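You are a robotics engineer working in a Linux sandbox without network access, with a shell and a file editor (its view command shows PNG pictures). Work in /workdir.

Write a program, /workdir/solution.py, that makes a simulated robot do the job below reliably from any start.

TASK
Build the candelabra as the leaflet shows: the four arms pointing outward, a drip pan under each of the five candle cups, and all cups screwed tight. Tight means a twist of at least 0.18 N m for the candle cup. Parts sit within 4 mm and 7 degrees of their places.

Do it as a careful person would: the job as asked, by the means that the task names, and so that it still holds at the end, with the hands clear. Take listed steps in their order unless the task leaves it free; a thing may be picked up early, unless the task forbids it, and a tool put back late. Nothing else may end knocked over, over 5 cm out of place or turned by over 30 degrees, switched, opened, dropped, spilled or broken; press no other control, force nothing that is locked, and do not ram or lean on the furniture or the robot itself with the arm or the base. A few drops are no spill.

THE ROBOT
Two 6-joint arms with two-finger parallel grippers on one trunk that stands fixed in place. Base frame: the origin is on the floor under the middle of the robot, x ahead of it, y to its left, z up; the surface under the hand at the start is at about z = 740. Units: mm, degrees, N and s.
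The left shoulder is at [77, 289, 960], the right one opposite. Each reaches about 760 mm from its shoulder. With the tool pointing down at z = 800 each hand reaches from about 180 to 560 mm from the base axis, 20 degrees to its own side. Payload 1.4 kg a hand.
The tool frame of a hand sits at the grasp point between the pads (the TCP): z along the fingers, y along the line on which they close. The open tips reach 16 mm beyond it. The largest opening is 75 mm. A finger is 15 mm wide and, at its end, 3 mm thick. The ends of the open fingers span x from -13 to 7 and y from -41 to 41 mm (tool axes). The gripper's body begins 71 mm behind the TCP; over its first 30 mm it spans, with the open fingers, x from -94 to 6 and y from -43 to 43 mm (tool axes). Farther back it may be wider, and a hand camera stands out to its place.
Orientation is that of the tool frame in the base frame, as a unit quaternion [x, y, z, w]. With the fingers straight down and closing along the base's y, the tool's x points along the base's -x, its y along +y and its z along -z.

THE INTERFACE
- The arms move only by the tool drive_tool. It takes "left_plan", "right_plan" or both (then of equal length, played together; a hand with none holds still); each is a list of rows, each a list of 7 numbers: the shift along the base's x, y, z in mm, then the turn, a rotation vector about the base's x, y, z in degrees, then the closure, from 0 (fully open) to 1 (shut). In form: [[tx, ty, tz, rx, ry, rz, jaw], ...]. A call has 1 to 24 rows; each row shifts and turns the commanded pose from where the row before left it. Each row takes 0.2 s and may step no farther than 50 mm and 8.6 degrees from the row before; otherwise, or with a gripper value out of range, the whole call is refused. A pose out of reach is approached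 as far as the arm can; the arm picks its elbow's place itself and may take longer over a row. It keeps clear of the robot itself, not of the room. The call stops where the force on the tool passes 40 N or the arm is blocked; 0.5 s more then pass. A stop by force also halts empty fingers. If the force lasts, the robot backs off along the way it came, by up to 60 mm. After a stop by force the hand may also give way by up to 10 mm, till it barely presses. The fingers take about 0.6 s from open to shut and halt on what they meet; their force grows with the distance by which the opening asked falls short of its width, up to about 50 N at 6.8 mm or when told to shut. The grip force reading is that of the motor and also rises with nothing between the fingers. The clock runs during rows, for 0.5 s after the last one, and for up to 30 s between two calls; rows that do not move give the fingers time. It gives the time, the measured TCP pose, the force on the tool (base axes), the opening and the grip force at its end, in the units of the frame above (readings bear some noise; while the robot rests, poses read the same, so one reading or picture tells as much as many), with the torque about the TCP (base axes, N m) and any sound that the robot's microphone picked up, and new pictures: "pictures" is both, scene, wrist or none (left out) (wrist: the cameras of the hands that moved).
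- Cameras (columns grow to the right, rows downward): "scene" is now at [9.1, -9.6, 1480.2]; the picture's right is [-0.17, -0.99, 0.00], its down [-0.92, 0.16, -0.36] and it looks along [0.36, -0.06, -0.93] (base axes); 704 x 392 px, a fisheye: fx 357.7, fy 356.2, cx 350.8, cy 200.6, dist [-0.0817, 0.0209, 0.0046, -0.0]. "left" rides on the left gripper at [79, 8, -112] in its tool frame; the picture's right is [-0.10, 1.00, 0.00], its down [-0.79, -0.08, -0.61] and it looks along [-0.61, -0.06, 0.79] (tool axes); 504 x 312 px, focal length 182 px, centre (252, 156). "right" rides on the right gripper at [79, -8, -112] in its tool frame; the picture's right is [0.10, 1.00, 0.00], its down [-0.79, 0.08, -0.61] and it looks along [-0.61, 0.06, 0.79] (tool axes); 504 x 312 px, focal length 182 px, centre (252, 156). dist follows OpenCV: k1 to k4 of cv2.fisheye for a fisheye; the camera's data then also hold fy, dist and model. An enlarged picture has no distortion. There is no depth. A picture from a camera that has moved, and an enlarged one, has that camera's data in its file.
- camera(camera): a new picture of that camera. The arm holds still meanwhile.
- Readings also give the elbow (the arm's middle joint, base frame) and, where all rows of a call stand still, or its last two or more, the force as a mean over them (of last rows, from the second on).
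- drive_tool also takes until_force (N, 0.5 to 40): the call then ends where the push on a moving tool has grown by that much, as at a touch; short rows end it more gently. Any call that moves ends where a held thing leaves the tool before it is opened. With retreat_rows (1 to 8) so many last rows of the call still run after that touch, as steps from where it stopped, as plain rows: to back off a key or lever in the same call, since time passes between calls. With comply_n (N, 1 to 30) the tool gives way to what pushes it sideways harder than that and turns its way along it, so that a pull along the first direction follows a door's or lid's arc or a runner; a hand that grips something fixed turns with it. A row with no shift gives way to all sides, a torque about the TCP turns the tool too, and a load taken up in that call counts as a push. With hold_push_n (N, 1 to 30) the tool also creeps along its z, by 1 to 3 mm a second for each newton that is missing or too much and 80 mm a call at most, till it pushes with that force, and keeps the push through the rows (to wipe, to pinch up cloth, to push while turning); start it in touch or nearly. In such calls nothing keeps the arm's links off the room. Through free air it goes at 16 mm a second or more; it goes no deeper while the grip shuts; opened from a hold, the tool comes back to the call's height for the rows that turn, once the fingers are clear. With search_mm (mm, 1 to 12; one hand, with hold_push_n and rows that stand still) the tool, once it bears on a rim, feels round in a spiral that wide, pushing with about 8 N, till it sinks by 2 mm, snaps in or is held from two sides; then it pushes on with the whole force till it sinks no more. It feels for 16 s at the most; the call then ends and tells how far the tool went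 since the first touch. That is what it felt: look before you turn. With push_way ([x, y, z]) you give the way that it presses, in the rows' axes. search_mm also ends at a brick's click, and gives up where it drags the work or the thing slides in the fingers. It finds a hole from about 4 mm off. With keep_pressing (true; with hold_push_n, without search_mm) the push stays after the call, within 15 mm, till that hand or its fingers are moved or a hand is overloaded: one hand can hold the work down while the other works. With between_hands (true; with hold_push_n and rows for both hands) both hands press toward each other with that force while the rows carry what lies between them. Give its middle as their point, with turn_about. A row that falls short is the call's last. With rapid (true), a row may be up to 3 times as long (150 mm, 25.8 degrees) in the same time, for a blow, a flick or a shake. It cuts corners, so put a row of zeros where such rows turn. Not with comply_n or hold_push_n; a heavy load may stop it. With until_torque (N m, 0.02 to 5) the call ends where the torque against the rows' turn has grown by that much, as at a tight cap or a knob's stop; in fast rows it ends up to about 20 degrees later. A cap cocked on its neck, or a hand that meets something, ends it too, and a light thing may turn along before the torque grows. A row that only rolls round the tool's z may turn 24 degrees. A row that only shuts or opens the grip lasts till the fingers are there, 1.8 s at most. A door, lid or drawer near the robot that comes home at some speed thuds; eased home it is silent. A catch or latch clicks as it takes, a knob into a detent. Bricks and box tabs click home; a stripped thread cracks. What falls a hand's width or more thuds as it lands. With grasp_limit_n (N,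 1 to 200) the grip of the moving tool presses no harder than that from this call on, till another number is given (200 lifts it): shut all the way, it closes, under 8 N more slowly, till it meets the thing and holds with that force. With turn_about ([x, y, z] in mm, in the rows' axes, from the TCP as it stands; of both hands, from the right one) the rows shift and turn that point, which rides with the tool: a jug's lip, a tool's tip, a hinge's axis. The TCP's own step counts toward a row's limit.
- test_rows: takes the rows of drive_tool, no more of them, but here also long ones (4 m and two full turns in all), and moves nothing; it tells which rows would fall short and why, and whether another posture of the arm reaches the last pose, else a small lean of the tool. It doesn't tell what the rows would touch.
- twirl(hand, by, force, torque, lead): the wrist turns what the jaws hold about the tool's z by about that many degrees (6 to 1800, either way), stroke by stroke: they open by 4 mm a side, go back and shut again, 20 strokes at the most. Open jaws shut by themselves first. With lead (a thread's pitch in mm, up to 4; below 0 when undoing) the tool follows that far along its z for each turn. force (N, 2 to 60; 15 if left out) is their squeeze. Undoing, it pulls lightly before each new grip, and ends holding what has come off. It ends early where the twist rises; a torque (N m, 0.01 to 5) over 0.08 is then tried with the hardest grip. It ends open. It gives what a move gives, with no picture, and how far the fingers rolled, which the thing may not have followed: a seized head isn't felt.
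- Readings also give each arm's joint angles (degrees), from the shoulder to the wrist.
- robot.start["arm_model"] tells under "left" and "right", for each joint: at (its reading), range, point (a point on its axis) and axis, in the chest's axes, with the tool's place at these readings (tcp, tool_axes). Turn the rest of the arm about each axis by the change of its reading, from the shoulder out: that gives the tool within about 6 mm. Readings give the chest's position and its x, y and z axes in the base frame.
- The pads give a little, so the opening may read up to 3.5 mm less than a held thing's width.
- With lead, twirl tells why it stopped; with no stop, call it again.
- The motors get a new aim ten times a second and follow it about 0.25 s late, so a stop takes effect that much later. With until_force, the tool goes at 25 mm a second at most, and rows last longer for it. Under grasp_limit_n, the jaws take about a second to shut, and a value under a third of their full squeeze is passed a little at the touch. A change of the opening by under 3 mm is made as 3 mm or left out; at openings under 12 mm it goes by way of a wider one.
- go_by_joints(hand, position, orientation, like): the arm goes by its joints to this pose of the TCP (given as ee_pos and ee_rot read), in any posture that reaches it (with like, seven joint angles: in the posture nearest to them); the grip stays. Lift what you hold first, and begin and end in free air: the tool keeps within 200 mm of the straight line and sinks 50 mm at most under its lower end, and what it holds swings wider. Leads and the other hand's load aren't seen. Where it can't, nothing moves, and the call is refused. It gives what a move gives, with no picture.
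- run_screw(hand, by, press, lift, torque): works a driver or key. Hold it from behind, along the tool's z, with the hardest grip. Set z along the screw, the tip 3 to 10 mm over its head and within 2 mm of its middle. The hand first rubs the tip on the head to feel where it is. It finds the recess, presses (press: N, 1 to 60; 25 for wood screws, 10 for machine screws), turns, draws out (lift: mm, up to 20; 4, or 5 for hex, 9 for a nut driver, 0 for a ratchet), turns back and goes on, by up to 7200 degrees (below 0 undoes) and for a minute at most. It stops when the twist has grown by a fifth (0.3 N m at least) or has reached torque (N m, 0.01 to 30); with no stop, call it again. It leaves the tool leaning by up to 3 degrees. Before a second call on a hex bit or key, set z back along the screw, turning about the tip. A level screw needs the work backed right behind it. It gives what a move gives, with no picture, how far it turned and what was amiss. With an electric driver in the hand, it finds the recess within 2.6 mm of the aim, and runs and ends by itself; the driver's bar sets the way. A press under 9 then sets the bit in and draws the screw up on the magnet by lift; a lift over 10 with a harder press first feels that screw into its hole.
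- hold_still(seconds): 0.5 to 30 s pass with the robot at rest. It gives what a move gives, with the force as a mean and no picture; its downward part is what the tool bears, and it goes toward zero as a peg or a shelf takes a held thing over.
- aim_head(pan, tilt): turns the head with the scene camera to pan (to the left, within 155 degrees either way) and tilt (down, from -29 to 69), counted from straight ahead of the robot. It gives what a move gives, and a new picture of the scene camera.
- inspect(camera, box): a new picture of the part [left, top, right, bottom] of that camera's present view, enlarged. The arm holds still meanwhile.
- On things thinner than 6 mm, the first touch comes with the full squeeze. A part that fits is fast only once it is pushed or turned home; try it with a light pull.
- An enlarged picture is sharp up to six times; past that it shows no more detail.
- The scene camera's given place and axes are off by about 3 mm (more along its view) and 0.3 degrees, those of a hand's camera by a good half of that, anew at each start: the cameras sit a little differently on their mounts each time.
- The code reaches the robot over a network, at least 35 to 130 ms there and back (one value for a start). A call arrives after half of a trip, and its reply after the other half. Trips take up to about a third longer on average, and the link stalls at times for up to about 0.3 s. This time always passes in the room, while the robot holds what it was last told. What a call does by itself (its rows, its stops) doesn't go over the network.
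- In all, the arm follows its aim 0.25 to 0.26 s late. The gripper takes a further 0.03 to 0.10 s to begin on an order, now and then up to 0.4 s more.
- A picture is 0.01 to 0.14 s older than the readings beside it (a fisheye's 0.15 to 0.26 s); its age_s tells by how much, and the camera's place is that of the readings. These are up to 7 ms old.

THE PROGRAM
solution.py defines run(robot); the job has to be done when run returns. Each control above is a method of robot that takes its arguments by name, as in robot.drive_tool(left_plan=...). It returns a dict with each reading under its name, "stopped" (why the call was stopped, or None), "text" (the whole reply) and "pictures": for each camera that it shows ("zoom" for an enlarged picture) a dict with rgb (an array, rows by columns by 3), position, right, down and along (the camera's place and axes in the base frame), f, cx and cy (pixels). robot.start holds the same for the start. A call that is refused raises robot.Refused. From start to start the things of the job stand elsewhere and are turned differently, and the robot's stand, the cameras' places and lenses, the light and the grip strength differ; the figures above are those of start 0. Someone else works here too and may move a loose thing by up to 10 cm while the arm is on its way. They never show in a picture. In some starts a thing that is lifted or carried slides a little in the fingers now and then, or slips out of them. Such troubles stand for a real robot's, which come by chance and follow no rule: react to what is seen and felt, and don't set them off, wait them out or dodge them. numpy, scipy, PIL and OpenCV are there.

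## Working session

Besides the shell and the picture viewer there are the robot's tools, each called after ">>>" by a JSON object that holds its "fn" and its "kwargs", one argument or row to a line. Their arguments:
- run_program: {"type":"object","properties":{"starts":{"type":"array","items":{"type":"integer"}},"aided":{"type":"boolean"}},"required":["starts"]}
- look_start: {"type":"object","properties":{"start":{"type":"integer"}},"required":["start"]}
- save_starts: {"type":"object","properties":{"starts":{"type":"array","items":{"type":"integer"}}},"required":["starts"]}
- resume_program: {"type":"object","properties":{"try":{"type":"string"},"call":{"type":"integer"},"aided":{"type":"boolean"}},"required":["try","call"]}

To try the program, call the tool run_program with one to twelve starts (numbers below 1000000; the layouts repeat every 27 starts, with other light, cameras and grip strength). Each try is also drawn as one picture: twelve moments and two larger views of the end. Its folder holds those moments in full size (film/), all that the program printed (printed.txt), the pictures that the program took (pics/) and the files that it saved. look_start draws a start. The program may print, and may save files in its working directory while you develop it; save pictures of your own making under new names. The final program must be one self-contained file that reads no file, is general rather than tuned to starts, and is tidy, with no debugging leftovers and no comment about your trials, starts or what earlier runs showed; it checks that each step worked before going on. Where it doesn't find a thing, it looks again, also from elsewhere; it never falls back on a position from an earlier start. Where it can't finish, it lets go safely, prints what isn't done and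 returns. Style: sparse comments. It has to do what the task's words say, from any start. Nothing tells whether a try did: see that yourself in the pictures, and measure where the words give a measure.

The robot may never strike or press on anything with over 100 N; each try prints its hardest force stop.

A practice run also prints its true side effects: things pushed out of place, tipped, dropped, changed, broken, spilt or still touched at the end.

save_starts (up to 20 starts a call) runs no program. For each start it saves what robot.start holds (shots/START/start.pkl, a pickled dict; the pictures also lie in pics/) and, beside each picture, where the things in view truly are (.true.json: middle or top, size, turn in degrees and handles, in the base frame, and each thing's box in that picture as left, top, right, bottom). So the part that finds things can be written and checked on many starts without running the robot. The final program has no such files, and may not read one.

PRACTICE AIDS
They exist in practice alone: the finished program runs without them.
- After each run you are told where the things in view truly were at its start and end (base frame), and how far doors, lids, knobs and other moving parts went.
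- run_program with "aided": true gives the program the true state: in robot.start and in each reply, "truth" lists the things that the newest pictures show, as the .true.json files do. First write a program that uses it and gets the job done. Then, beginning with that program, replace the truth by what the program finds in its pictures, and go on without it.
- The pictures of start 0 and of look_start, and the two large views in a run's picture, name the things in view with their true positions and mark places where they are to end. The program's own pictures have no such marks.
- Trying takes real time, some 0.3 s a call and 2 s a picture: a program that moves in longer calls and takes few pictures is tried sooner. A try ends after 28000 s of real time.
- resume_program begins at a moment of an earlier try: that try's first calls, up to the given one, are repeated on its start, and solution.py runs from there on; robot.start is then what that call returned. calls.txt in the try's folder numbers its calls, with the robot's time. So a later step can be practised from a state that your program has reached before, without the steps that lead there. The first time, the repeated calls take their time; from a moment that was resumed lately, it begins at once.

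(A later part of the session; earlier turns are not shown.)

View /workdir/runs/003_start0/film.png

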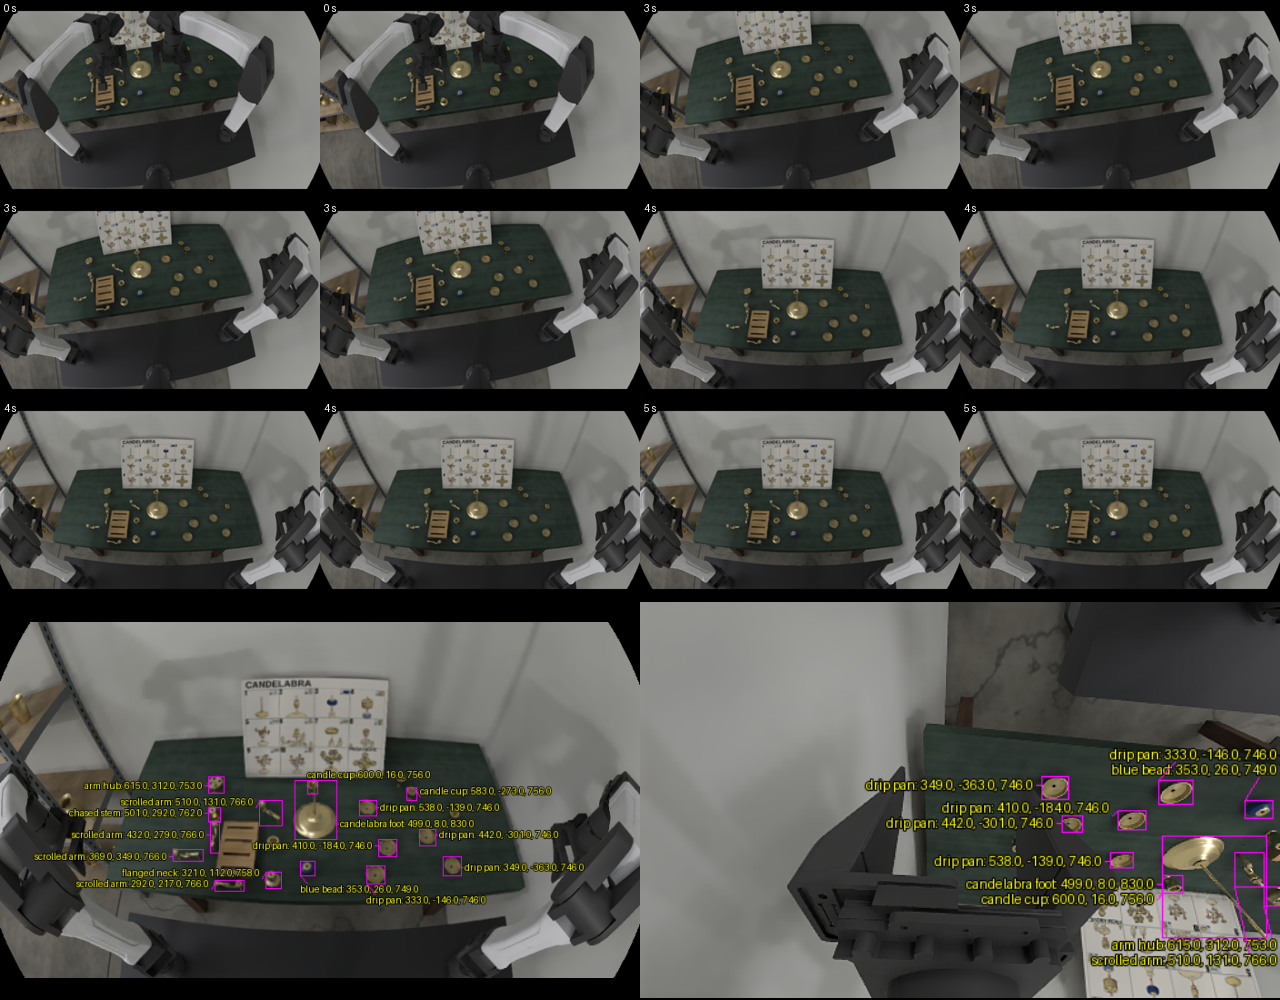

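View /workdir/runs/003_start0/pics/003_zoom.png

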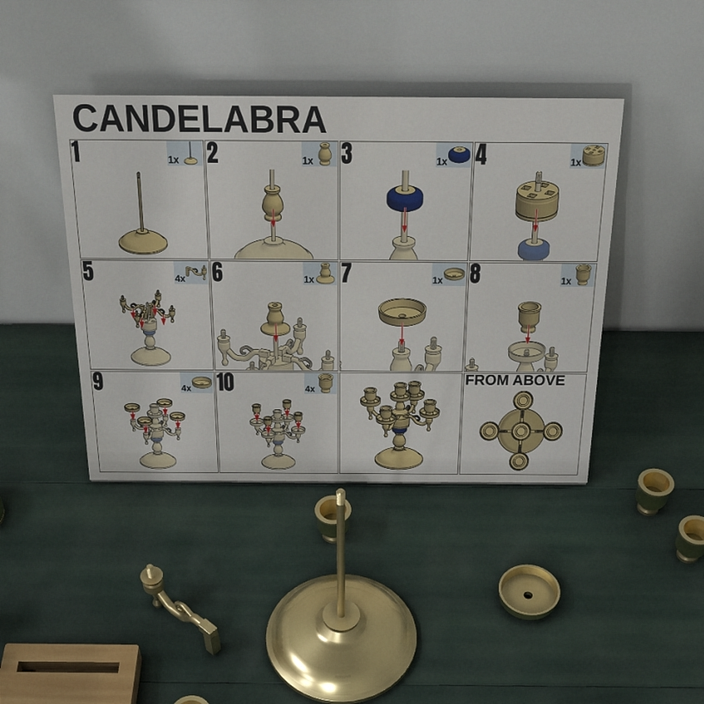

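View /workdir/runs/003_start0/pics/006_zoom.png

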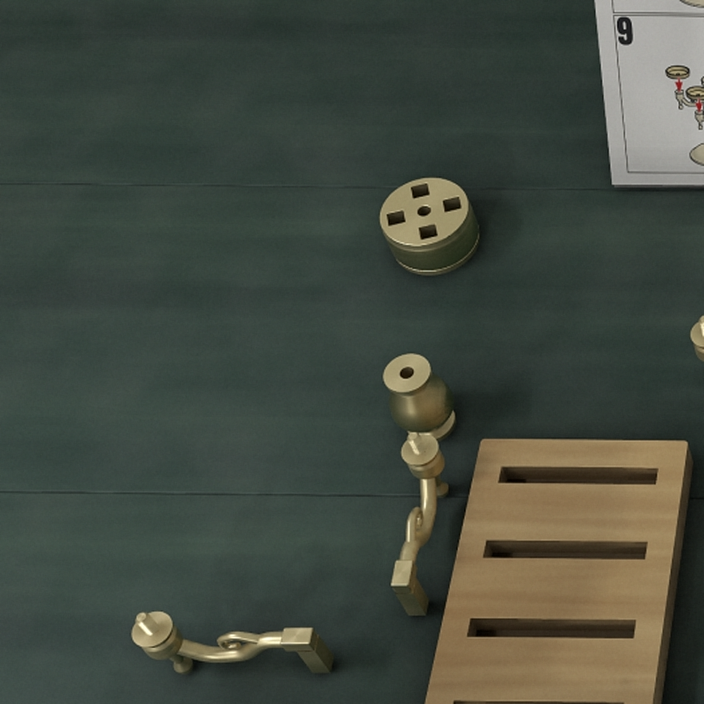

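```bash
cd /workdir; cat > solution.py <<'E'
import numpy as np, pickle
def run(robot):
    s=robot.start
    L=np.array(s['left_ee_pos']);R=np.array(s['right_ee_pos'])
    dl=(np.array([200,520,1000])-L)/12; dr=(np.array([200,-520,1000])-R)/12
    r=robot.drive_tool(left_plan=[[*dl,0,0,0,0]]*12,right_plan=[[*dr,0,0,0,0]]*12)
    r=robot.aim_head(pan=0,tilt=55)
    for box in ([260,55,440,175],[150,140,350,320],[350,140,550,320]):
        r=robot.inspect(camera='scene',box=box)
        print(r.keys())
E
```

```text
(no output)
```

>>> {"fn": "run_program", "kwargs": {
  "starts": [9,3,7,12,18]
}}

```text
start 9: the program ran to its end; ended at 4 s after 5 calls; force stops 1, the hardest at 40 N; side effects: none; picture: runs/004_start9/film.png
truly, at the start (base frame, mm): candelabra foot middle [489.0, 32.0, 830.0], turned 0.0 degrees; chased stem middle [315.0, 191.0, 762.0], turned 34.0 degrees; blue bead middle [580.0, 184.0, 749.0], turned 8.0 degrees; arm hub middle [672.0, 452.0, 753.0], turned -170.0 degrees; flanged neck middle [582.0, 370.0, 758.0], turned 60.0 degrees; scrolled arm middle [500.0, 432.0, 766.0], turned 138.0 degrees; drip pan middle [593.0, 72.0, 746.0], turned 167.0 degrees; scrolled arm middle [491.0, 521.0, 766.0], turned 132.0 degrees; drip pan middle [470.0, -249.0, 746.0], turned -13.0 degrees; scrolled arm middle [323.0, 234.0, 747.0], turned 169.0 degrees; drip pan middle [325.0, 61.0, 746.0], turned 13.0 degrees; scrolled arm middle [438.0, 347.0, 773.0], turned -36.0 degrees; drip pan middle [453.0, 182.0, 746.0], turned 149.0 degrees; drip pan middle [570.0, -149.0, 746.0], turned 129.0 degrees; candle cup middle [328.0, -129.0, 756.0], turned -79.0 degrees; candle cup middle [389.0, 170.0, 756.0], turned -6.0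 degrees
truly, at the end (base frame, mm): candelabra foot middle [489.0, 32.0, 830.0], turned 0.0 degrees; chased stem middle [315.0, 191.0, 762.0], turned 34.0 degrees; blue bead middle [580.0, 184.0, 749.0], turned 8.0 degrees; arm hub middle [672.0, 452.0, 753.0], turned -170.0 degrees; flanged neck middle [582.0, 370.0, 758.0], turned 60.0 degrees; scrolled arm middle [500.0, 432.0, 766.0], turned 138.0 degrees; drip pan middle [593.0, 72.0, 746.0], turned 167.0 degrees; scrolled arm middle [491.0, 521.0, 766.0], turned 132.0 degrees; drip pan middle [470.0, -249.0, 746.0], turned -13.0 degrees; scrolled arm middle [323.0, 234.0, 747.0], turned 169.0 degrees; drip pan middle [325.0, 61.0, 746.0], turned 13.0 degrees; scrolled arm middle [438.0, 347.0, 773.0], turned -36.0 degrees; drip pan middle [453.0, 182.0, 746.0], turned 149.0 degrees; drip pan middle [570.0, -149.0, 746.0], turned 129.0 degrees; candle cup middle [328.0, -129.0, 756.0], turned -79.0 degrees; candle cup middle [389.0, 170.0, 756.0], turned -6.0 degrees
dict_keys(['stopped', 'text', '3.53 times; it has an f, cx and cy of its own', 'pictures'])
dict_keys(['stopped', 'text', '2.87 times; it has an f, cx and cy of its own', 'pictures'])
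dict_keys(['stopped', 'text', '2.88 times; it has an f, cx and cy of its own', 'pictures'])

start 3: the program ran to its end; ended at 5 s after 5 calls; force stops 0; side effects: none; picture: runs/004_start3/film.png
truly, at the start (base frame, mm): candelabra foot middle [481.0, 72.0, 830.0], turned -94.0 degrees; chased stem middle [473.0, 435.0, 762.0], turned 102.0 degrees; blue bead middle [393.0, 366.0, 749.0], turned 43.0 degrees; arm hub middle [659.0, 371.0, 753.0], turned -22.0 degrees; flanged neck middle [525.0, 194.0, 758.0], turned -108.0 degrees; scrolled arm middle [524.0, 283.0, 766.0], turned -165.0 degrees; drip pan middle [351.0, 5.0, 746.0], turned -121.0 degrees; scrolled arm middle [331.0, 262.0, 772.0], turned 90.0 degrees; drip pan middle [280.0, -178.0, 746.0], turned -4.0 degrees; scrolled arm middle [298.0, 135.0, 766.0], turned 167.0 degrees; drip pan middle [367.0, -113.0, 746.0], turned 178.0 degrees; scrolled arm middle [438.0, 233.0, 766.0], turned -92.0 degrees; drip pan middle [460.0, -34.0, 746.0], turned -170.0 degrees; drip pan middle [381.0, -209.0, 746.0], turned 94.0 degrees; candle cup middle [258.0, -247.0, 756.0], turned 80.0 degrees; candle cup middle [525.0, -149.0, 756.0], turned -65.0 degrees
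truly, at the end (base frame, mm): candelabra foot middle [481.0, 72.0, 830.0], turned -94.0 degrees; chased stem middle [473.0, 435.0, 762.0], turned 102.0 degrees; blue bead middle [393.0, 366.0, 749.0], turned 43.0 degrees; arm hub middle [659.0, 371.0, 753.0], turned -22.0 degrees; flanged neck middle [525.0, 194.0, 758.0], turned -108.0 degrees; scrolled arm middle [524.0, 283.0, 766.0], turned -165.0 degrees; drip pan middle [351.0, 5.0, 746.0], turned -121.0 degrees; scrolled arm middle [331.0, 262.0, 772.0], turned 90.0 degrees; drip pan middle [280.0, -178.0, 746.0], turned -4.0 degrees; scrolled arm middle [298.0, 135.0, 766.0], turned 167.0 degrees; drip pan middle [367.0, -113.0, 746.0], turned 178.0 degrees; scrolled arm middle [438.0, 233.0, 766.0], turned -92.0 degrees; drip pan middle [460.0, -34.0, 746.0], turned -170.0 degrees; drip pan middle [381.0, -209.0, 746.0], turned 94.0 degrees; candle cup middle [258.0, -247.0, 756.0], turned 80.0 degrees; candle cup middle [525.0, -149.0, 756.0], turned -65.0 degrees
dict_keys(['stopped', 'text', '3.53 times; it has an f, cx and cy of its own', 'pictures'])
dict_keys(['stopped', 'text', '2.87 times; it has an f, cx and cy of its own', 'pictures'])
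dict_keys(['stopped', 'text', '2.88 times; it has an f, cx and cy of its own', 'pictures'])

start 7: the program ran to its end; ended at 5 s after 5 calls; force stops 0; side effects: none; picture: runs/004_start7/film.png
truly, at the start (base frame, mm): candelabra foot middle [645.0, -52.0, 830.0], turned 81.0 degrees; chased stem middle [509.0, -71.0, 762.0], turned -92.0 degrees; blue bead middle [653.0, 293.0, 749.0], turned -14.0 degrees; arm hub middle [626.0, 199.0, 753.0], turned 11.0 degrees; flanged neck middle [583.0, 281.0, 758.0], turned -154.0 degrees; scrolled arm middle [670.0, 65.0, 766.0], turned 24.0 degrees; drip pan middle [670.0, -188.0, 746.0], turned -134.0 degrees; scrolled arm middle [465.0, 251.0, 766.0], turned 15.0 degrees; drip pan middle [500.0, -340.0, 746.0], turned -102.0 degrees; scrolled arm middle [484.0, -211.0, 766.0], turned -37.0 degrees; drip pan middle [439.0, -64.0, 746.0], turned 71.0 degrees; scrolled arm middle [462.0, -144.0, 766.0], turned 7.0 degrees; drip pan middle [404.0, -283.0, 746.0], turned -4.0 degrees; drip pan middle [568.0, -551.0, 746.0], turned 35.0 degrees; candle cup middle [590.0, -396.0, 756.0], turned 134.0 degrees; candle cup middle [579.0, -224.0, 756.0], turned 11.0 degrees
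truly, at the end (base frame, mm): candelabra foot middle [645.0, -52.0, 830.0], turned 81.0 degrees; chased stem middle [509.0, -71.0, 762.0], turned -92.0 degrees; blue bead middle [653.0, 293.0, 749.0], turned -14.0 degrees; arm hub middle [626.0, 199.0, 753.0], turned 11.0 degrees; flanged neck middle [583.0, 281.0, 758.0], turned -154.0 degrees; scrolled arm middle [670.0, 65.0, 766.0], turned 24.0 degrees; drip pan middle [670.0, -188.0, 746.0], turned -134.0 degrees; scrolled arm middle [465.0, 251.0, 766.0], turned 15.0 degrees; drip pan middle [500.0, -340.0, 746.0], turned -102.0 degrees; scrolled arm middle [484.0, -211.0, 766.0], turned -37.0 degrees; drip pan middle [439.0, -64.0, 746.0], turned 71.0 degrees; scrolled arm middle [462.0, -144.0, 766.0], turned 7.0 degrees; drip pan middle [404.0, -283.0, 746.0], turned -4.0 degrees; drip pan middle [568.0, -551.0, 746.0], turned 35.0 degrees; candle cup middle [590.0, -396.0, 756.0], turned 134.0 degrees; candle cup middle [579.0, -224.0, 756.0], turned 11.0 degrees
dict_keys(['stopped', 'text', '3.53 times; it has an f, cx and cy of its own', 'pictures'])
dict_keys(['stopped', 'text', '2.87 times; it has an f, cx and cy of its own', 'pictures'])
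dict_keys(['stopped', 'text', '2.88 times; it has an f, cx and cy of its own', 'pictures'])

start 12: the program ran to its end; ended at 4 s after 5 calls; force stops 0; side effects: none; picture: runs/004_start12/film.png
truly, at the start (base frame, mm): candelabra foot middle [480.0, 201.0, 830.0], turned -58.0 degrees; chased stem middle [292.0, 115.0, 762.0], turned -112.0 degrees; blue bead middle [526.0, 83.0, 749.0], turned 3.0 degrees; arm hub middle [307.0, 548.0, 753.0], turned -36.0 degrees; scrolled arm middle [404.0, 600.0, 766.0], turned -62.0 degrees; drip pan middle [486.0, -70.0, 746.0], turned -58.0 degrees; scrolled arm middle [357.0, 207.0, 766.0], turned -96.0 degrees; drip pan middle [351.0, 307.0, 746.0], turned 32.0 degrees; scrolled arm middle [332.0, 436.0, 773.0], turned -178.0 degrees; drip pan middle [558.0, -233.0, 746.0], turned 57.0 degrees; scrolled arm middle [497.0, 535.0, 766.0], turned -13.0 degrees; drip pan middle [395.0, 8.0, 746.0], turned 87.0 degrees; drip pan middle [269.0, -74.0, 746.0], turned 57.0 degrees; candle cup middle [462.0, 2.0, 756.0], turned -97.0 degrees; candle cup middle [335.0, -48.0, 756.0], turned 178.0 degrees; candle cup middle [369.0, -177.0, 756.0], turned -96.0 degrees
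truly, at the end (base frame, mm): candelabra foot middle [480.0, 201.0, 830.0], turned -58.0 degrees; chased stem middle [292.0, 115.0, 762.0], turned -112.0 degrees; blue bead middle [526.0, 83.0, 749.0], turned 3.0 degrees; arm hub middle [307.0, 548.0, 753.0], turned -36.0 degrees; flanged neck middle [522.0, 415.0, 758.0], turned -148.0 degrees; scrolled arm middle [404.0, 600.0, 766.0], turned -62.0 degrees; drip pan middle [486.0, -70.0, 746.0], turned -58.0 degrees; scrolled arm middle [357.0, 207.0, 766.0], turned -96.0 degrees; drip pan middle [351.0, 307.0, 746.0], turned 32.0 degrees; scrolled arm middle [332.0, 436.0, 773.0], turned -178.0 degrees; drip pan middle [558.0, -233.0, 746.0], turned 57.0 degrees; scrolled arm middle [497.0, 535.0, 766.0], turned -13.0 degrees; drip pan middle [395.0, 8.0, 746.0], turned 87.0 degrees; drip pan middle [269.0, -74.0, 746.0], turned 57.0 degrees; candle cup middle [462.0, 2.0, 756.0], turned -97.0 degrees; candle cup middle [335.0, -48.0, 756.0], turned 178.0 degrees
dict_keys(['stopped', 'text', '3.53 times; it has an f, cx and cy of its own', 'pictures'])
dict_keys(['stopped', 'text', '2.87 times; it has an f, cx and cy of its own', 'pictures'])
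dict_keys(['stopped', 'text', '2.88 times; it has an f, cx and cy of its own', 'pictures'])

start 18: the program ran to its end; ended at 5 s after 5 calls; force stops 0; side effects: none; picture: runs/004_start18/film.png
truly, at the start (base frame, mm): candelabra foot middle [467.0, 30.0, 830.0], turned 176.0 degrees; chased stem middle [610.0, 266.0, 762.0], turned -143.0 degrees; blue bead middle [599.0, 91.0, 749.0], turned 167.0 degrees; arm hub middle [636.0, 372.0, 753.0], turned 119.0 degrees; flanged neck middle [505.0, 364.0, 758.0], turned 23.0 degrees; scrolled arm middle [423.0, 131.0, 766.0], turned 21.0 degrees; drip pan middle [317.0, -26.0, 746.0], turned 5.0 degrees; scrolled arm middle [395.0, 287.0, 773.0], turned -148.0 degrees; drip pan middle [301.0, -242.0, 746.0], turned 150.0 degrees; scrolled arm middle [322.0, 85.0, 766.0], turned 49.0 degrees; drip pan middle [453.0, -405.0, 746.0], turned -168.0 degrees; scrolled arm middle [569.0, 218.0, 766.0], turned -3.0 degrees; drip pan middle [444.0, -224.0, 746.0], turned -23.0 degrees; drip pan middle [607.0, -388.0, 746.0], turned 29.0 degrees; candle cup middle [460.0, -122.0, 756.0], turned 50.0 degrees; candle cup middle [573.0, -69.0, 756.0], turned -29.0 degrees
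truly, at the end (base frame, mm): candelabra foot middle [467.0, 30.0, 830.0], turned 176.0 degrees; chased stem middle [610.0, 266.0, 762.0], turned -143.0 degrees; blue bead middle [599.0, 91.0, 749.0], turned 167.0 degrees; arm hub middle [636.0, 372.0, 753.0], turned 119.0 degrees; flanged neck middle [505.0, 364.0, 758.0], turned 23.0 degrees; scrolled arm middle [423.0, 131.0, 766.0], turned 21.0 degrees; drip pan middle [317.0, -26.0, 746.0], turned 5.0 degrees; scrolled arm middle [395.0, 287.0, 773.0], turned -148.0 degrees; drip pan middle [301.0, -242.0, 746.0], turned 150.0 degrees; scrolled arm middle [322.0, 85.0, 766.0], turned 49.0 degrees; drip pan middle [453.0, -405.0, 746.0], turned -168.0 degrees; scrolled arm middle [569.0, 218.0, 766.0], turned -3.0 degrees; drip pan middle [444.0, -224.0, 746.0], turned -23.0 degrees; drip pan middle [607.0, -388.0, 746.0], turned 29.0 degrees; candle cup middle [460.0, -122.0, 756.0], turned 50.0 degrees; candle cup middle [573.0, -69.0, 756.0], turned -29.0 degrees
dict_keys(['stopped', 'text', '3.53 times; it has an f, cx and cy of its own', 'pictures'])
dict_keys(['stopped', 'text', '2.87 times; it has an f, cx and cy of its own', 'pictures'])
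dict_keys(['stopped', 'text', '2.88 times; it has an f, cx and cy of its own', 'pictures'])
```

View /workdir/runs/003_start0/pics/004_zoom.png

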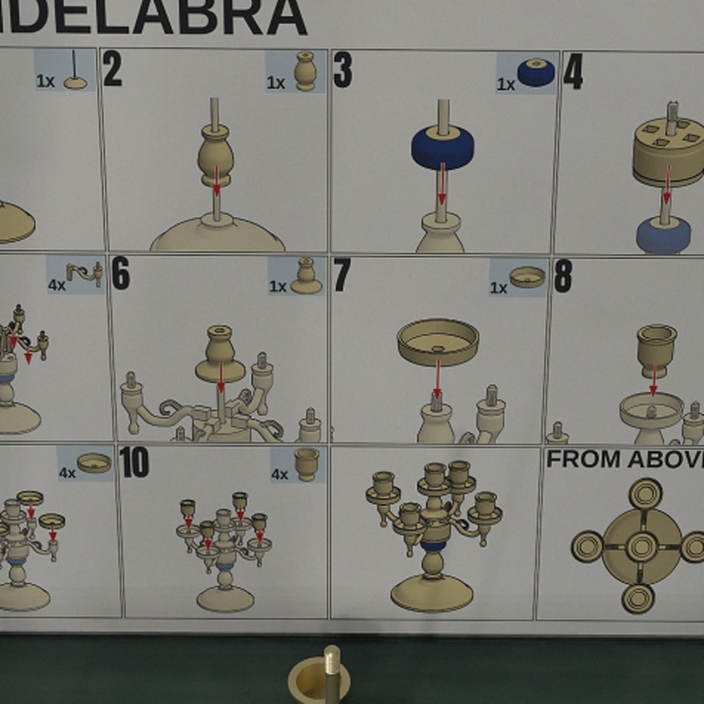

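```bash
cd /workdir; cat > mont.py <<'E'
import sys,cv2,numpy as np
def mont(files,out,cols=3,w=None):
    ims=[cv2.imread(f) if isinstance(f,str) else f for f in files]
    if w: ims=[cv2.resize(i,(w,int(i.shape[0]*w/i.shape[1])),interpolation=cv2.INTER_AREA if w<i.shape[1] else cv2.INTER_CUBIC) for i in ims]
    H=max(i.shape[0] for i in ims);W=max(i.shape[1] for i in ims)
    rows=-(-len(ims)//cols)
    M=np.zeros((rows*H,cols*W,3),np.uint8)
    for k,i in enumerate(ims): M[k//cols*H:k//cols*H+i.shape[0],k%cols*W:k%cols*W+i.shape[1]]=i
    cv2.imwrite(out,M)
if __name__=='__main__':
    mont(sys.argv[4:],sys.argv[1],int(sys.argv[2]),int(sys.argv[3]) or None)
E
python3 mont.py /tmp/a.png 2 0 runs/004_start{9,3,7,12,18}/pics/002_scene.png shots/9/pics/000_scene.png; cat runs/004_start9/calls.txt; python3 -c "
import pickle
for s in range(20):
  d=pickle.load(open(f'shots/{s}/start.pkl','rb')); print(s,d['left_ee_pos'],d['right_ee_pos'],d['head pan, tilt'],d['pictures']['scene']['f'],d['pictures']['left']['f'],d['pictures']['right']['f'],d['chest position'])"
```

```text
1 3.0 s drive_tool
2 4.1 s aim_head
3 4.2 s inspect
4 4.3 s inspect
5 4.4 s inspect
0 [315.8, 106.5, 989.7] [312.1, -115.4, 984.7] [-9.8, 68.8] 357.7 181.8 181.8 [-0.0, 0.0, 960.2]
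1 [293.7, 162.0, 983.0] [352.1, -177.8, 963.2] [12.7, 68.8] 357.7 181.8 181.8 [-0.0, 0.1, 960.1]
2 [254.9, 468.6, 961.7] [318.2, -99.5, 963.6] [2.8, 53.7] 357.7 181.8 181.8 [-0.0, 0.0, 960.0]
3 [271.0, 449.9, 961.1] [354.4, -173.9, 962.3] [-13.6, 68.8] 357.7 181.8 181.8 [-0.0, -0.0, 960.1]
4 [313.4, 354.6, 960.0] [268.0, -290.0, 1006.8] [-14.5, 65.4] 357.7 181.8 181.8 [0.0, 0.1, 959.9]
5 [294.5, 264.9, 963.0] [268.9, -51.6, 963.3] [28.5, 68.8] 357.7 181.8 181.8 [0.0, -0.1, 960.2]
6 [303.0, 140.7, 963.2] [321.1, -91.2, 963.2] [-14.8, 44.1] 357.7 181.8 181.8 [-0.2, -0.1, 960.0]
7 [296.3, 401.1, 994.7] [289.5, -269.1, 962.8] [-2.2, 56.5] 357.7 181.8 181.8 [0.1, 0.1, 959.9]
8 [292.6, 160.3, 1015.7] [269.5, -448.6, 961.8] [21.1, 47.1] 357.7 181.8 181.8 [0.0, 0.1, 960.0]
9 [369.8, 214.2, 963.3] [315.3, -110.5, 963.0] [-8.6, 52.4] 357.7 181.8 181.8 [0.0, -0.1, 960.2]
10 [300.0, 396.8, 962.0] [316.9, -235.8, 963.1] [-20.5, 68.8] 357.7 181.8 181.8 [0.1, -0.1, 960.1]
11 [307.8, 375.0, 987.7] [322.7, -268.0, 1005.5] [-14.7, 60.0] 357.7 181.8 181.8 [-0.0, -0.1, 959.9]
12 [316.4, 293.6, 1002.5] [304.2, -383.5, 960.3] [-2.0, 68.8] 357.7 181.8 181.8 [-0.1, -0.1, 960.1]
13 [303.8, 386.8, 960.7] [360.1, -339.5, 962.8] [10.9, 67.4] 357.7 181.8 181.8 [0.1, 0.0, 960.0]
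14 [318.4, 234.2, 985.2] [286.1, -422.8, 993.4] [4.5, 39.2] 357.7 181.8 181.8 [-0.1, -0.0, 959.9]
15 [304.7, 135.4, 1015.4] [264.0, -457.5, 961.7] [21.6, 68.8] 357.7 181.8 181.8 [-0.0, -0.1, 960.2]
16 [316.1, 109.7, 962.9] [284.4, -175.8, 1010.9] [21.1, 68.8] 357.7 181.8 181.8 [0.3, -0.2, 960.1]
17 [317.8, 103.6, 963.1] [330.7, -215.0, 962.8] [7.6, 63.8] 357.7 181.8 181.8 [0.0, -0.1, 960.0]
18 [274.9, 442.9, 962.1] [295.3, -155.5, 992.2] [-12.1, 68.8] 357.7 181.8 181.8 [-0.1, 0.1, 960.1]
19 [283.5, 427.8, 961.4] [331.4, -214.3, 961.9] [-11.4, 43.3] 357.7 181.8 181.8 [0.0, 0.1, 960.0]
```

View /tmp/a.png

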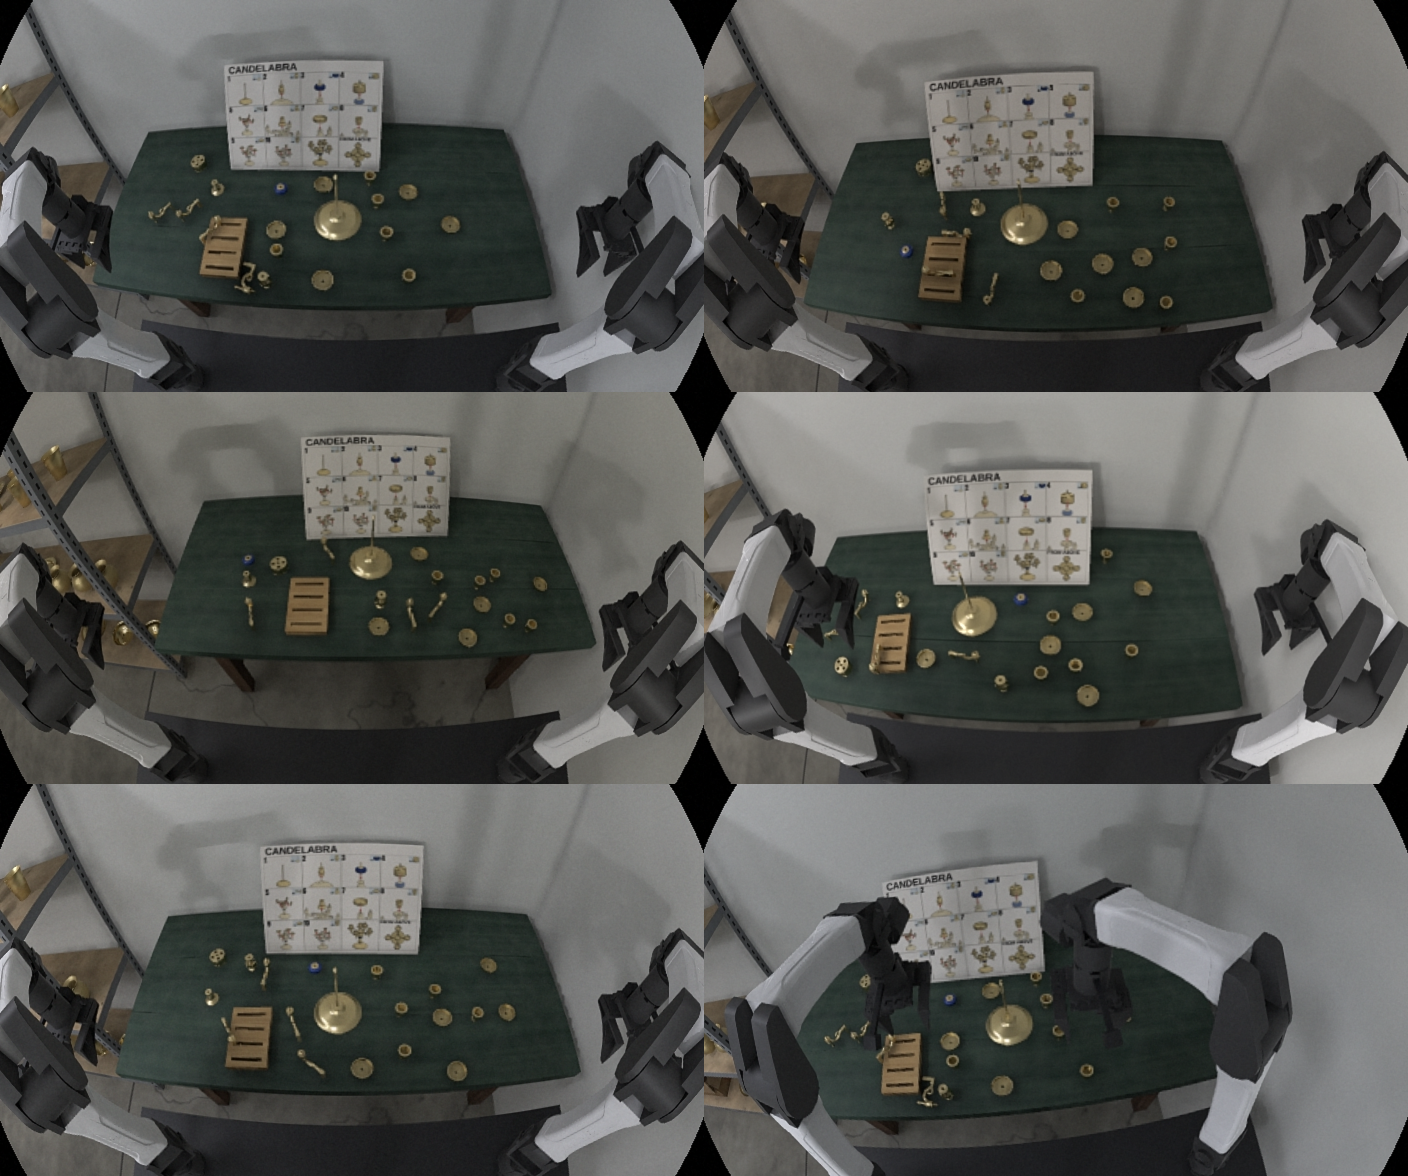

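```bash
cd /workdir; python3 mont.py /tmp/a.png 2 0 runs/004_start{9,3,12,18}/pics/004_zoom.png; cat runs/004_start12/calls.txt
```

```text
1 2.1 s drive_tool
2 3.3 s aim_head
3 3.4 s inspect
4 3.6 s inspect
5 3.7 s inspect
```

View /tmp/a.png

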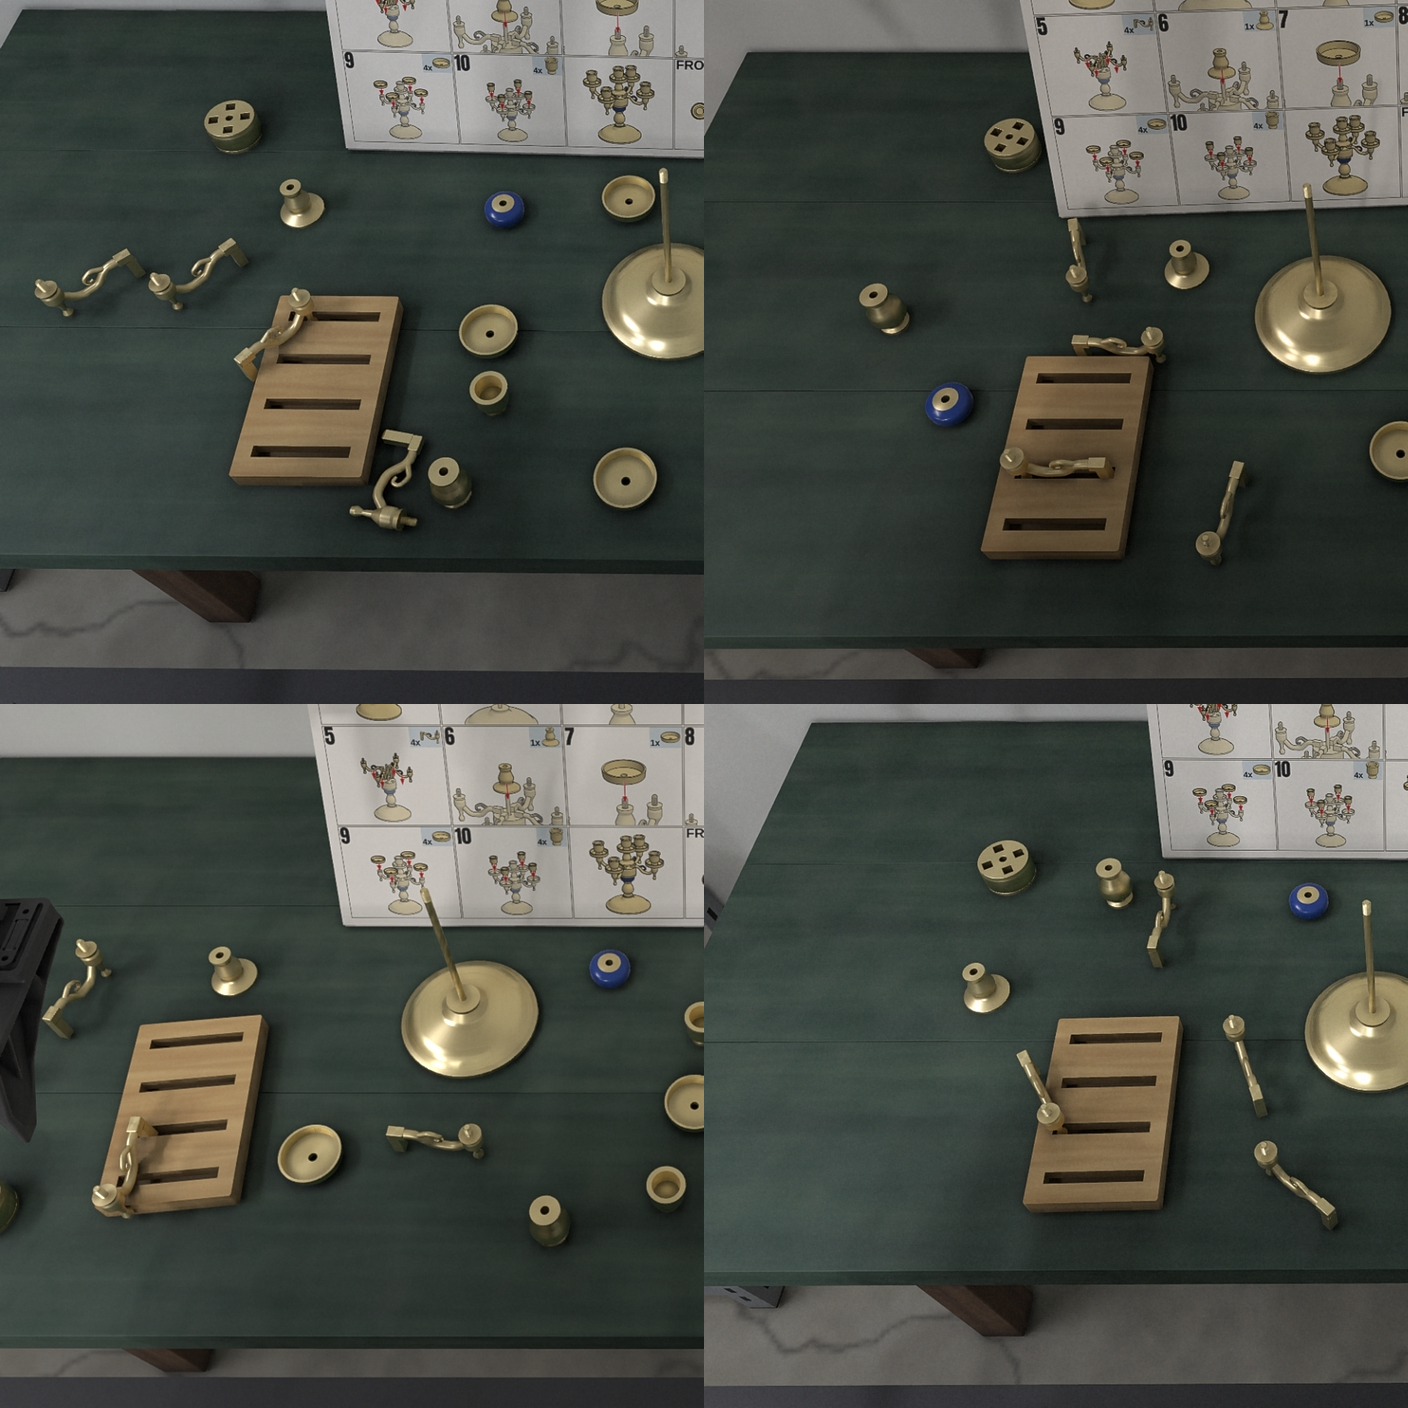

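```bash
mkdir -p /workdir/dev; cd /workdir/dev; cat > kin.py <<'E'
import numpy as np
from scipy.spatial.transform import Rotation as Rot

UP = np.array([0.0, 0.0, 1.0])
JOINTS = [0, 1, 3, 4, 5, 6]


def rot(v):
    """Rotation matrix of a rotation vector in radians."""
    a = float(np.sqrt(v[0] * v[0] + v[1] * v[1] + v[2] * v[2]))
    if a < 1e-12:
        return np.eye(3)
    x, y, z = v[0] / a, v[1] / a, v[2] / a
    k = np.array([[0, -z, y], [z, 0, -x], [-y, x, 0]])
    return np.eye(3) + np.sin(a) * k + (1 - np.cos(a)) * k @ k


def rotvec(m):
    return Rot.from_matrix(m).as_rotvec()


def rz(deg):
    return rot([0, 0, np.radians(deg)])


def ry(deg):
    return rot([0, np.radians(deg), 0])


def pose(r, p):
    t = np.eye(4)
    t[:3, :3] = r
    t[:3, 3] = p
    return t


def inv(t):
    return pose(t[:3, :3].T, -t[:3, :3].T @ t[:3, 3])


def tool_rot(heading, lean):
    """Fingers down, leaning forward by lean, with the hand camera behind them along heading."""
    return rz(heading) @ ry(180 - lean)


class Chain:
    def __init__(self, model, chest):
        self.at = np.array(model["at"])[JOINTS]
        self.range = np.array(model["range"])[JOINTS]
        self.point = np.array(model["point"])[JOINTS] + chest
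        axis = np.array(model["axis"])[JOINTS]
        self.axis = axis / np.linalg.norm(axis, axis=1, keepdims=True)
        u, _, vt = np.linalg.svd(np.array(model["tool_axes"]).T)
        self.tool = pose(u @ vt, np.array(model["tcp"]) + chest)

    def forward(self, q):
        r, p = np.eye(3), np.zeros(3)
        points, axes = [], []
        for a, c, d in zip(self.axis, self.point, np.radians(q - self.at)):
            points.append(r @ c + p)
            axes.append(r @ a)
            s = rot(a * d)
            p = p + r @ (c - s @ c)
            r = r @ s
        return pose(r, p) @ self.tool, np.array(points), np.array(axes)

    def jacobian(self, q):
        t, points, axes = self.forward(q)
        return t, np.vstack([np.cross(axes, t[:3, 3] - points).T, axes.T])

    def solve(self, goal, q):
        q = np.array(q, float)
        for _ in range(60):
            t, jac = self.jacobian(q)
            err = np.r_[goal[:3, 3] - t[:3, 3], 200 * rotvec(goal[:3, :3] @ t[:3, :3].T)]
            if np.abs(err).max() < 0.05:
                return q
            jac[3:] *= 200
            step = np.linalg.solve(jac.T @ jac + 25 * np.eye(6), jac.T @ err)
            q = np.clip(q + np.degrees(step) / max(1, np.abs(step).max() / 0.4), *self.range.T)
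        return None
E
cat > base.py <<'E'
import pickle, time
LOG=[]
class Rec:
    def __init__(s,robot): s.r=robot; s.start=robot.start; s.Refused=robot.Refused; s.n=0; LOG.append(('start',{},strip(robot.start)))
    def __getattr__(s,name):
        f=getattr(s.r,name)
        def g(**kw):
            r=f(**kw); s.n+=1; LOG.append((name,kw,strip(r))); return r
        return g
def strip(r):
    r=dict(r); r['pictures']={k:{a:b for a,b in p.items() if a!='rgb'} for k,p in (r.get('pictures') or {}).items()}; return r
def dump(): pickle.dump(LOG,open('log.pkl','wb'))
def rd(r,h): return pose(Rot.from_quat(r[h+'_ee_rot']).as_matrix(),r[h+'_ee_pos'])
def rows(a,b,jaw,step=25,ang=6,n=None):
    d=b[:3,3]-a[:3,3]; w=np.degrees(rotvec(b[:3,:3]@a[:3,:3].T))
    n=n or int(max(1,np.ceil(np.linalg.norm(d)/step),np.ceil(np.linalg.norm(w)/ang)))
    return [[*(d/n).tolist(),*(w/n).tolist(),jaw]]*n
class H:
    def __init__(s,robot,h):
        s.robot=robot; s.h=h; s.r=robot.start; s.T=rd(s.r,h); s.cmd=s.T.copy(); s.jaw=0
    def play(s,R,**kw):
        for i in range(0,len(R),24):
            k=dict(kw)
            if i+24<len(R): k.pop('pictures',None)
            s.r=s.robot.drive_tool(**{s.h+'_plan':R[i:i+24]},**k); s.T=rd(s.r,s.h)
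            if s.r['stopped']: print('STOP',s.h,s.r['stopped']); break
        return s.r
    def go(s,T,step=25,ang=6,**kw):
        r=s.play(rows(s.T,T,s.jaw,step,ang),**kw); return r
    def err(s,T): return np.round(s.T[:3,3]-T[:3,3],1), np.round(np.degrees(rotvec(s.T[:3,:3]@T[:3,:3].T)),1)
def run(robot):
    robot=Rec(robot)
    try: main(robot)
    finally: dump()
E
cat > e1.py <<'E'
def main(robot):
    L=H(robot,'left'); R=H(robot,'right')
    robot.aim_head(pan=0,tilt=58)
    R.go(pose(tool_rot(0,0),[250,-400,980]))
    # does a row start from the command or from the reading?
    T=pose(tool_rot(0,0),[330,200,900]); L.go(T); print(L.err(T))
    for k in range(3):
        L.play([[0,0,0,0,0,0,0]]*2); print('zero',L.err(T))
    for d in ([1,0,0],)*6+([-1,0,0],)*6+([0,1,0],)*6+([0,-1,0],)*6+([0,0,-1],)*6+([0,0,1],)*6:
        L.play([[*d,0,0,0,0]]); print(d,*L.err(T),L.r['left_ft_force'])
    for (x,y,z,hd,ln) in [(330,200,880,0,0),(420,250,860,0,0),(420,250,860,40,0),(420,250,860,-40,0),(420,250,860,-85,0),(480,300,850,0,20),(520,330,850,0,35),(350,330,850,0,0),(300,250,850,0,0),(330,60,850,-40,0),(380,-100,850,-50,25),(350,100,980,-30,10),(470,30,980,-30,30),(470,30,980,-30,50),(350,150,900,-30,20),(330,200,880,0,0)]:
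        T=pose(tool_rot(hd,ln),[x,y,z])
        if T[2,3]>L.T[2,3]+50: 
            M=L.T.copy(); M[2,3]=z; L.go(M)
        L.go(T,pictures='wrist'); print((x,y,z,hd,ln),*L.err(T),L.r['left_ft_force'],L.r['left_torque'],L.r['left_joint angles'])
E
cat > mk.sh <<'E'
#!/bin/bash
cd /workdir/dev; cat kin.py base.py "$@" > ../solution.py; python3 -m py_compile ../solution.py
E
chmod +x mk.sh; ./mk.sh e1.py
```

```text
(no output)
```

>>> {"fn": "run_program", "kwargs": {
  "starts": [0],
  "aided": true
}}

```text
start 0: the program ran to its end; ended at 70 s after 59 calls; force stops 0; side effects: none; picture: runs/005_start0/film.png
truly, at the start (base frame, mm): candelabra foot middle [499.0, 8.0, 830.0], turned -80.0 degrees; chased stem middle [501.0, 292.0, 762.0], turned 85.0 degrees; blue bead middle [353.0, 26.0, 749.0], turned 118.0 degrees; arm hub middle [615.0, 312.0, 753.0], turned 19.0 degrees; flanged neck middle [321.0, 112.0, 758.0], turned -18.0 degrees; scrolled arm middle [510.0, 131.0, 766.0], turned 48.0 degrees; drip pan middle [410.0, -184.0, 746.0], turned -93.0 degrees; scrolled arm middle [292.0, 217.0, 766.0], turned -91.0 degrees; drip pan middle [333.0, -146.0, 746.0], turned -94.0 degrees; scrolled arm middle [369.0, 349.0, 766.0], turned 91.0 degrees; drip pan middle [349.0, -363.0, 746.0], turned -25.0 degrees; scrolled arm middle [432.0, 279.0, 766.0], turned 2.0 degrees; drip pan middle [538.0, -139.0, 746.0], turned -68.0 degrees; drip pan middle [442.0, -301.0, 746.0], turned 140.0 degrees; candle cup middle [583.0, -273.0, 756.0], turned 173.0 degrees; candle cup middle [600.0, 16.0, 756.0], turned 60.0 degrees
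truly, at the end (base frame, mm): candelabra foot middle [499.0, 8.0, 830.0], turned -80.0 degrees; blue bead middle [353.0, 26.0, 749.0], turned 118.0 degrees; arm hub middle [615.0, 312.0, 753.0], turned 19.0 degrees; flanged neck middle [321.0, 112.0, 758.0], turned -18.0 degrees; scrolled arm middle [510.0, 131.0, 766.0], turned 48.0 degrees; drip pan middle [410.0, -184.0, 746.0], turned -93.0 degrees; scrolled arm middle [292.0, 217.0, 766.0], turned -91.0 degrees; drip pan middle [333.0, -146.0, 746.0], turned -94.0 degrees; scrolled arm middle [369.0, 349.0, 766.0], turned 91.0 degrees; drip pan middle [349.0, -363.0, 746.0], turned -25.0 degrees; scrolled arm middle [432.0, 279.0, 766.0], turned 2.0 degrees; drip pan middle [538.0, -139.0, 746.0], turned -68.0 degrees; drip pan middle [442.0, -301.0, 746.0], turned 140.0 degrees; candle cup middle [583.0, -273.0, 756.0], turned 173.0 degrees; candle cup middle [600.0, 16.0, 756.0], turned 60.0 degrees; candle cup middle [415.0, 114.0, 756.0], turned 76.0 degrees
 0, 1] [ 0.2  0.2 -5.4] [0.1 0.1 0. ] [-1.0, 0.5, -0.2]
[0, 0, 1] [-0.1  0.7 -5.1] [0.2 0.2 0.1] [0.3, 0.6, -1.0]
[0, 0, 1] [ 0.4  0.6 -3.7] [0.1 0.1 0. ] [2.4, -0.3, 0.3]
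[0, 0, 1] [ 0.4  0.8 -3.5] [0.1 0.1 0.1] [-0.5, -0.4, -0.8]
[0, 0, 1] [ 0.6  0.8 -2.3] [0.1 0.1 0.1] [-0.4, -0.2, -0.8]
[0, 0, 1] [ 1.  0. -1.] [0.1 0.1 0. ] [-0.4, 0.8, 0.0]
(330, 200, 880, 0, 0) [-0.6  0.4  1.3] [0.1 0.  0. ] [0.8, -0.4, 0.8] [-0.02, 0.02, 0.05] [17.7, 16.3, 0.0, 108.8, 54.9, 90.1, 17.7]
(420, 250, 860, 0, 0) [-0.6  1.3 -0.5] [-0.1 -0.1  0.3] [-2.8, -0.6, 0.4] [0.02, -0.02, -0.01] [6.8, 33.7, 0.0, 88.5, 57.7, 89.9, 7.1]
(420, 250, 860, 40, 0) [-0.1 -1.2 -0.7] [ 0.   0.3 -0.4] [1.2, 0.3, -0.3] [0.01, 0.02, -0.03] [3.4, 31.7, 0.0, 91.8, 56.8, 90.0, 43.0]
(420, 250, 860, -40, 0) [0.2 0.1 0.2] [0.  0.1 0.4] [0.1, 0.4, 0.5] [0.04, -0.01, 0.0] [11.2, 32.9, 0.0, 89.6, 57.6, 89.9, -28.4]
(420, 250, 860, -85, 0) [0.3 0.3 0.9] [-0.3  0.3  0.1] [2.2, -0.2, 0.3] [0.01, 0.0, 0.01] [14.2, 27.5, 0.0, 97.8, 54.8, 89.6, -70.6]
(480, 300, 850, 0, 20) [ 0.3 -1.3  1.2] [ 0.2 -0.1 -0.3] [0.1, 0.0, 0.3] [-0.02, 0.07, -0.01] [0.2, 28.8, 0.0, 98.1, 33.0, 90.1, -0.2]
(520, 330, 850, 0, 35) [0.1 1.2 0. ] [0.3 0.4 0.2] [-0.3, 0.2, -0.6] [-0.01, 0.01, 0.01] [-4.3, 27.1, 0.0, 105.6, 12.7, 88.0, -3.5]
(350, 330, 850, 0, 0) [ 0.6 -0.9 -0.5] [-0.2 -0.3 -0. ] [0.1, -0.7, 1.1] [0.01, 0.01, 0.0] [-5.1, 20.3, 0.0, 111.2, 48.2, 89.7, -5.1]
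(300, 250, 850, 0, 0) [-0.9 -0.7  0.3] [-0.2  0.5 -0.2] [2.1, -0.8, 0.1] [0.0, 0.0, -0.05] [10.0, 11.4, 0.0, 123.0, 46.0, 89.8, 9.8]
(330, 60, 850, -40, 0) [ 0.6  0.7 -0.1] [-0.2 -0.5  0.4] [-1.9, 1.0, -0.3] [0.03, -0.01, -0.01] [41.4, 33.8, 0.0, 90.6, 55.1, 90.2, 1.7]
(380, -100, 850, -50, 25) [-0.8 -0.3  1.1] [ 0.1  0.3 -0.1] [0.9, -0.5, -0.2] [0.07, -0.02, -0.01] [51.4, 44.9, 0.0, 72.4, 38.0, 90.4, 1.3]
(350, 100, 980, -30, 10) [ 1.3 -0.9  0. ] [-0.  -0.3  0.2] [1.8, -1.7, 0.4] [-0.01, 0.01, 0.0] [34.4, 18.2, 0.0, 82.5, 69.1, 90.9, 4.5]
(470, 30, 980, -30, 30) [-2.1  1.2  1.2] [0.4 0.3 0.1] [-3.2, 1.5, -0.3] [0.03, 0.07, -0.02] [33.8, 31.4, 0.0, 66.3, 52.7, 92.1, 3.2]
(470, 30, 980, -30, 50) [ 1.5 -0.4 -0.4] [-0.2 -0.1 -0.1] [2.7, -1.1, 1.0] [0.0, 0.03, 0.01] [34.1, 15.1, 0.0, 99.5, 15.4, 92.9, 2.6]
(350, 150, 900, -30, 20) [0.6 0.4 0.1] [ 0.1 -0.6 -0.1] [2.2, -0.7, 0.2] [0.03, 0.01, 0.02] [27.3, 5.6, 0.0, 117.1, 36.9, 89.4, -2.8]
(330, 200, 880, 0, 0) [ 0.1  0.5 -0.1] [-0.2  0.2 -0.2] [-2.1, 0.7, 0.3] [-0.01, -0.04, -0.05] [17.4, 16.7, 0.0, 108.7, 54.7, 89.8, 17.2]
```

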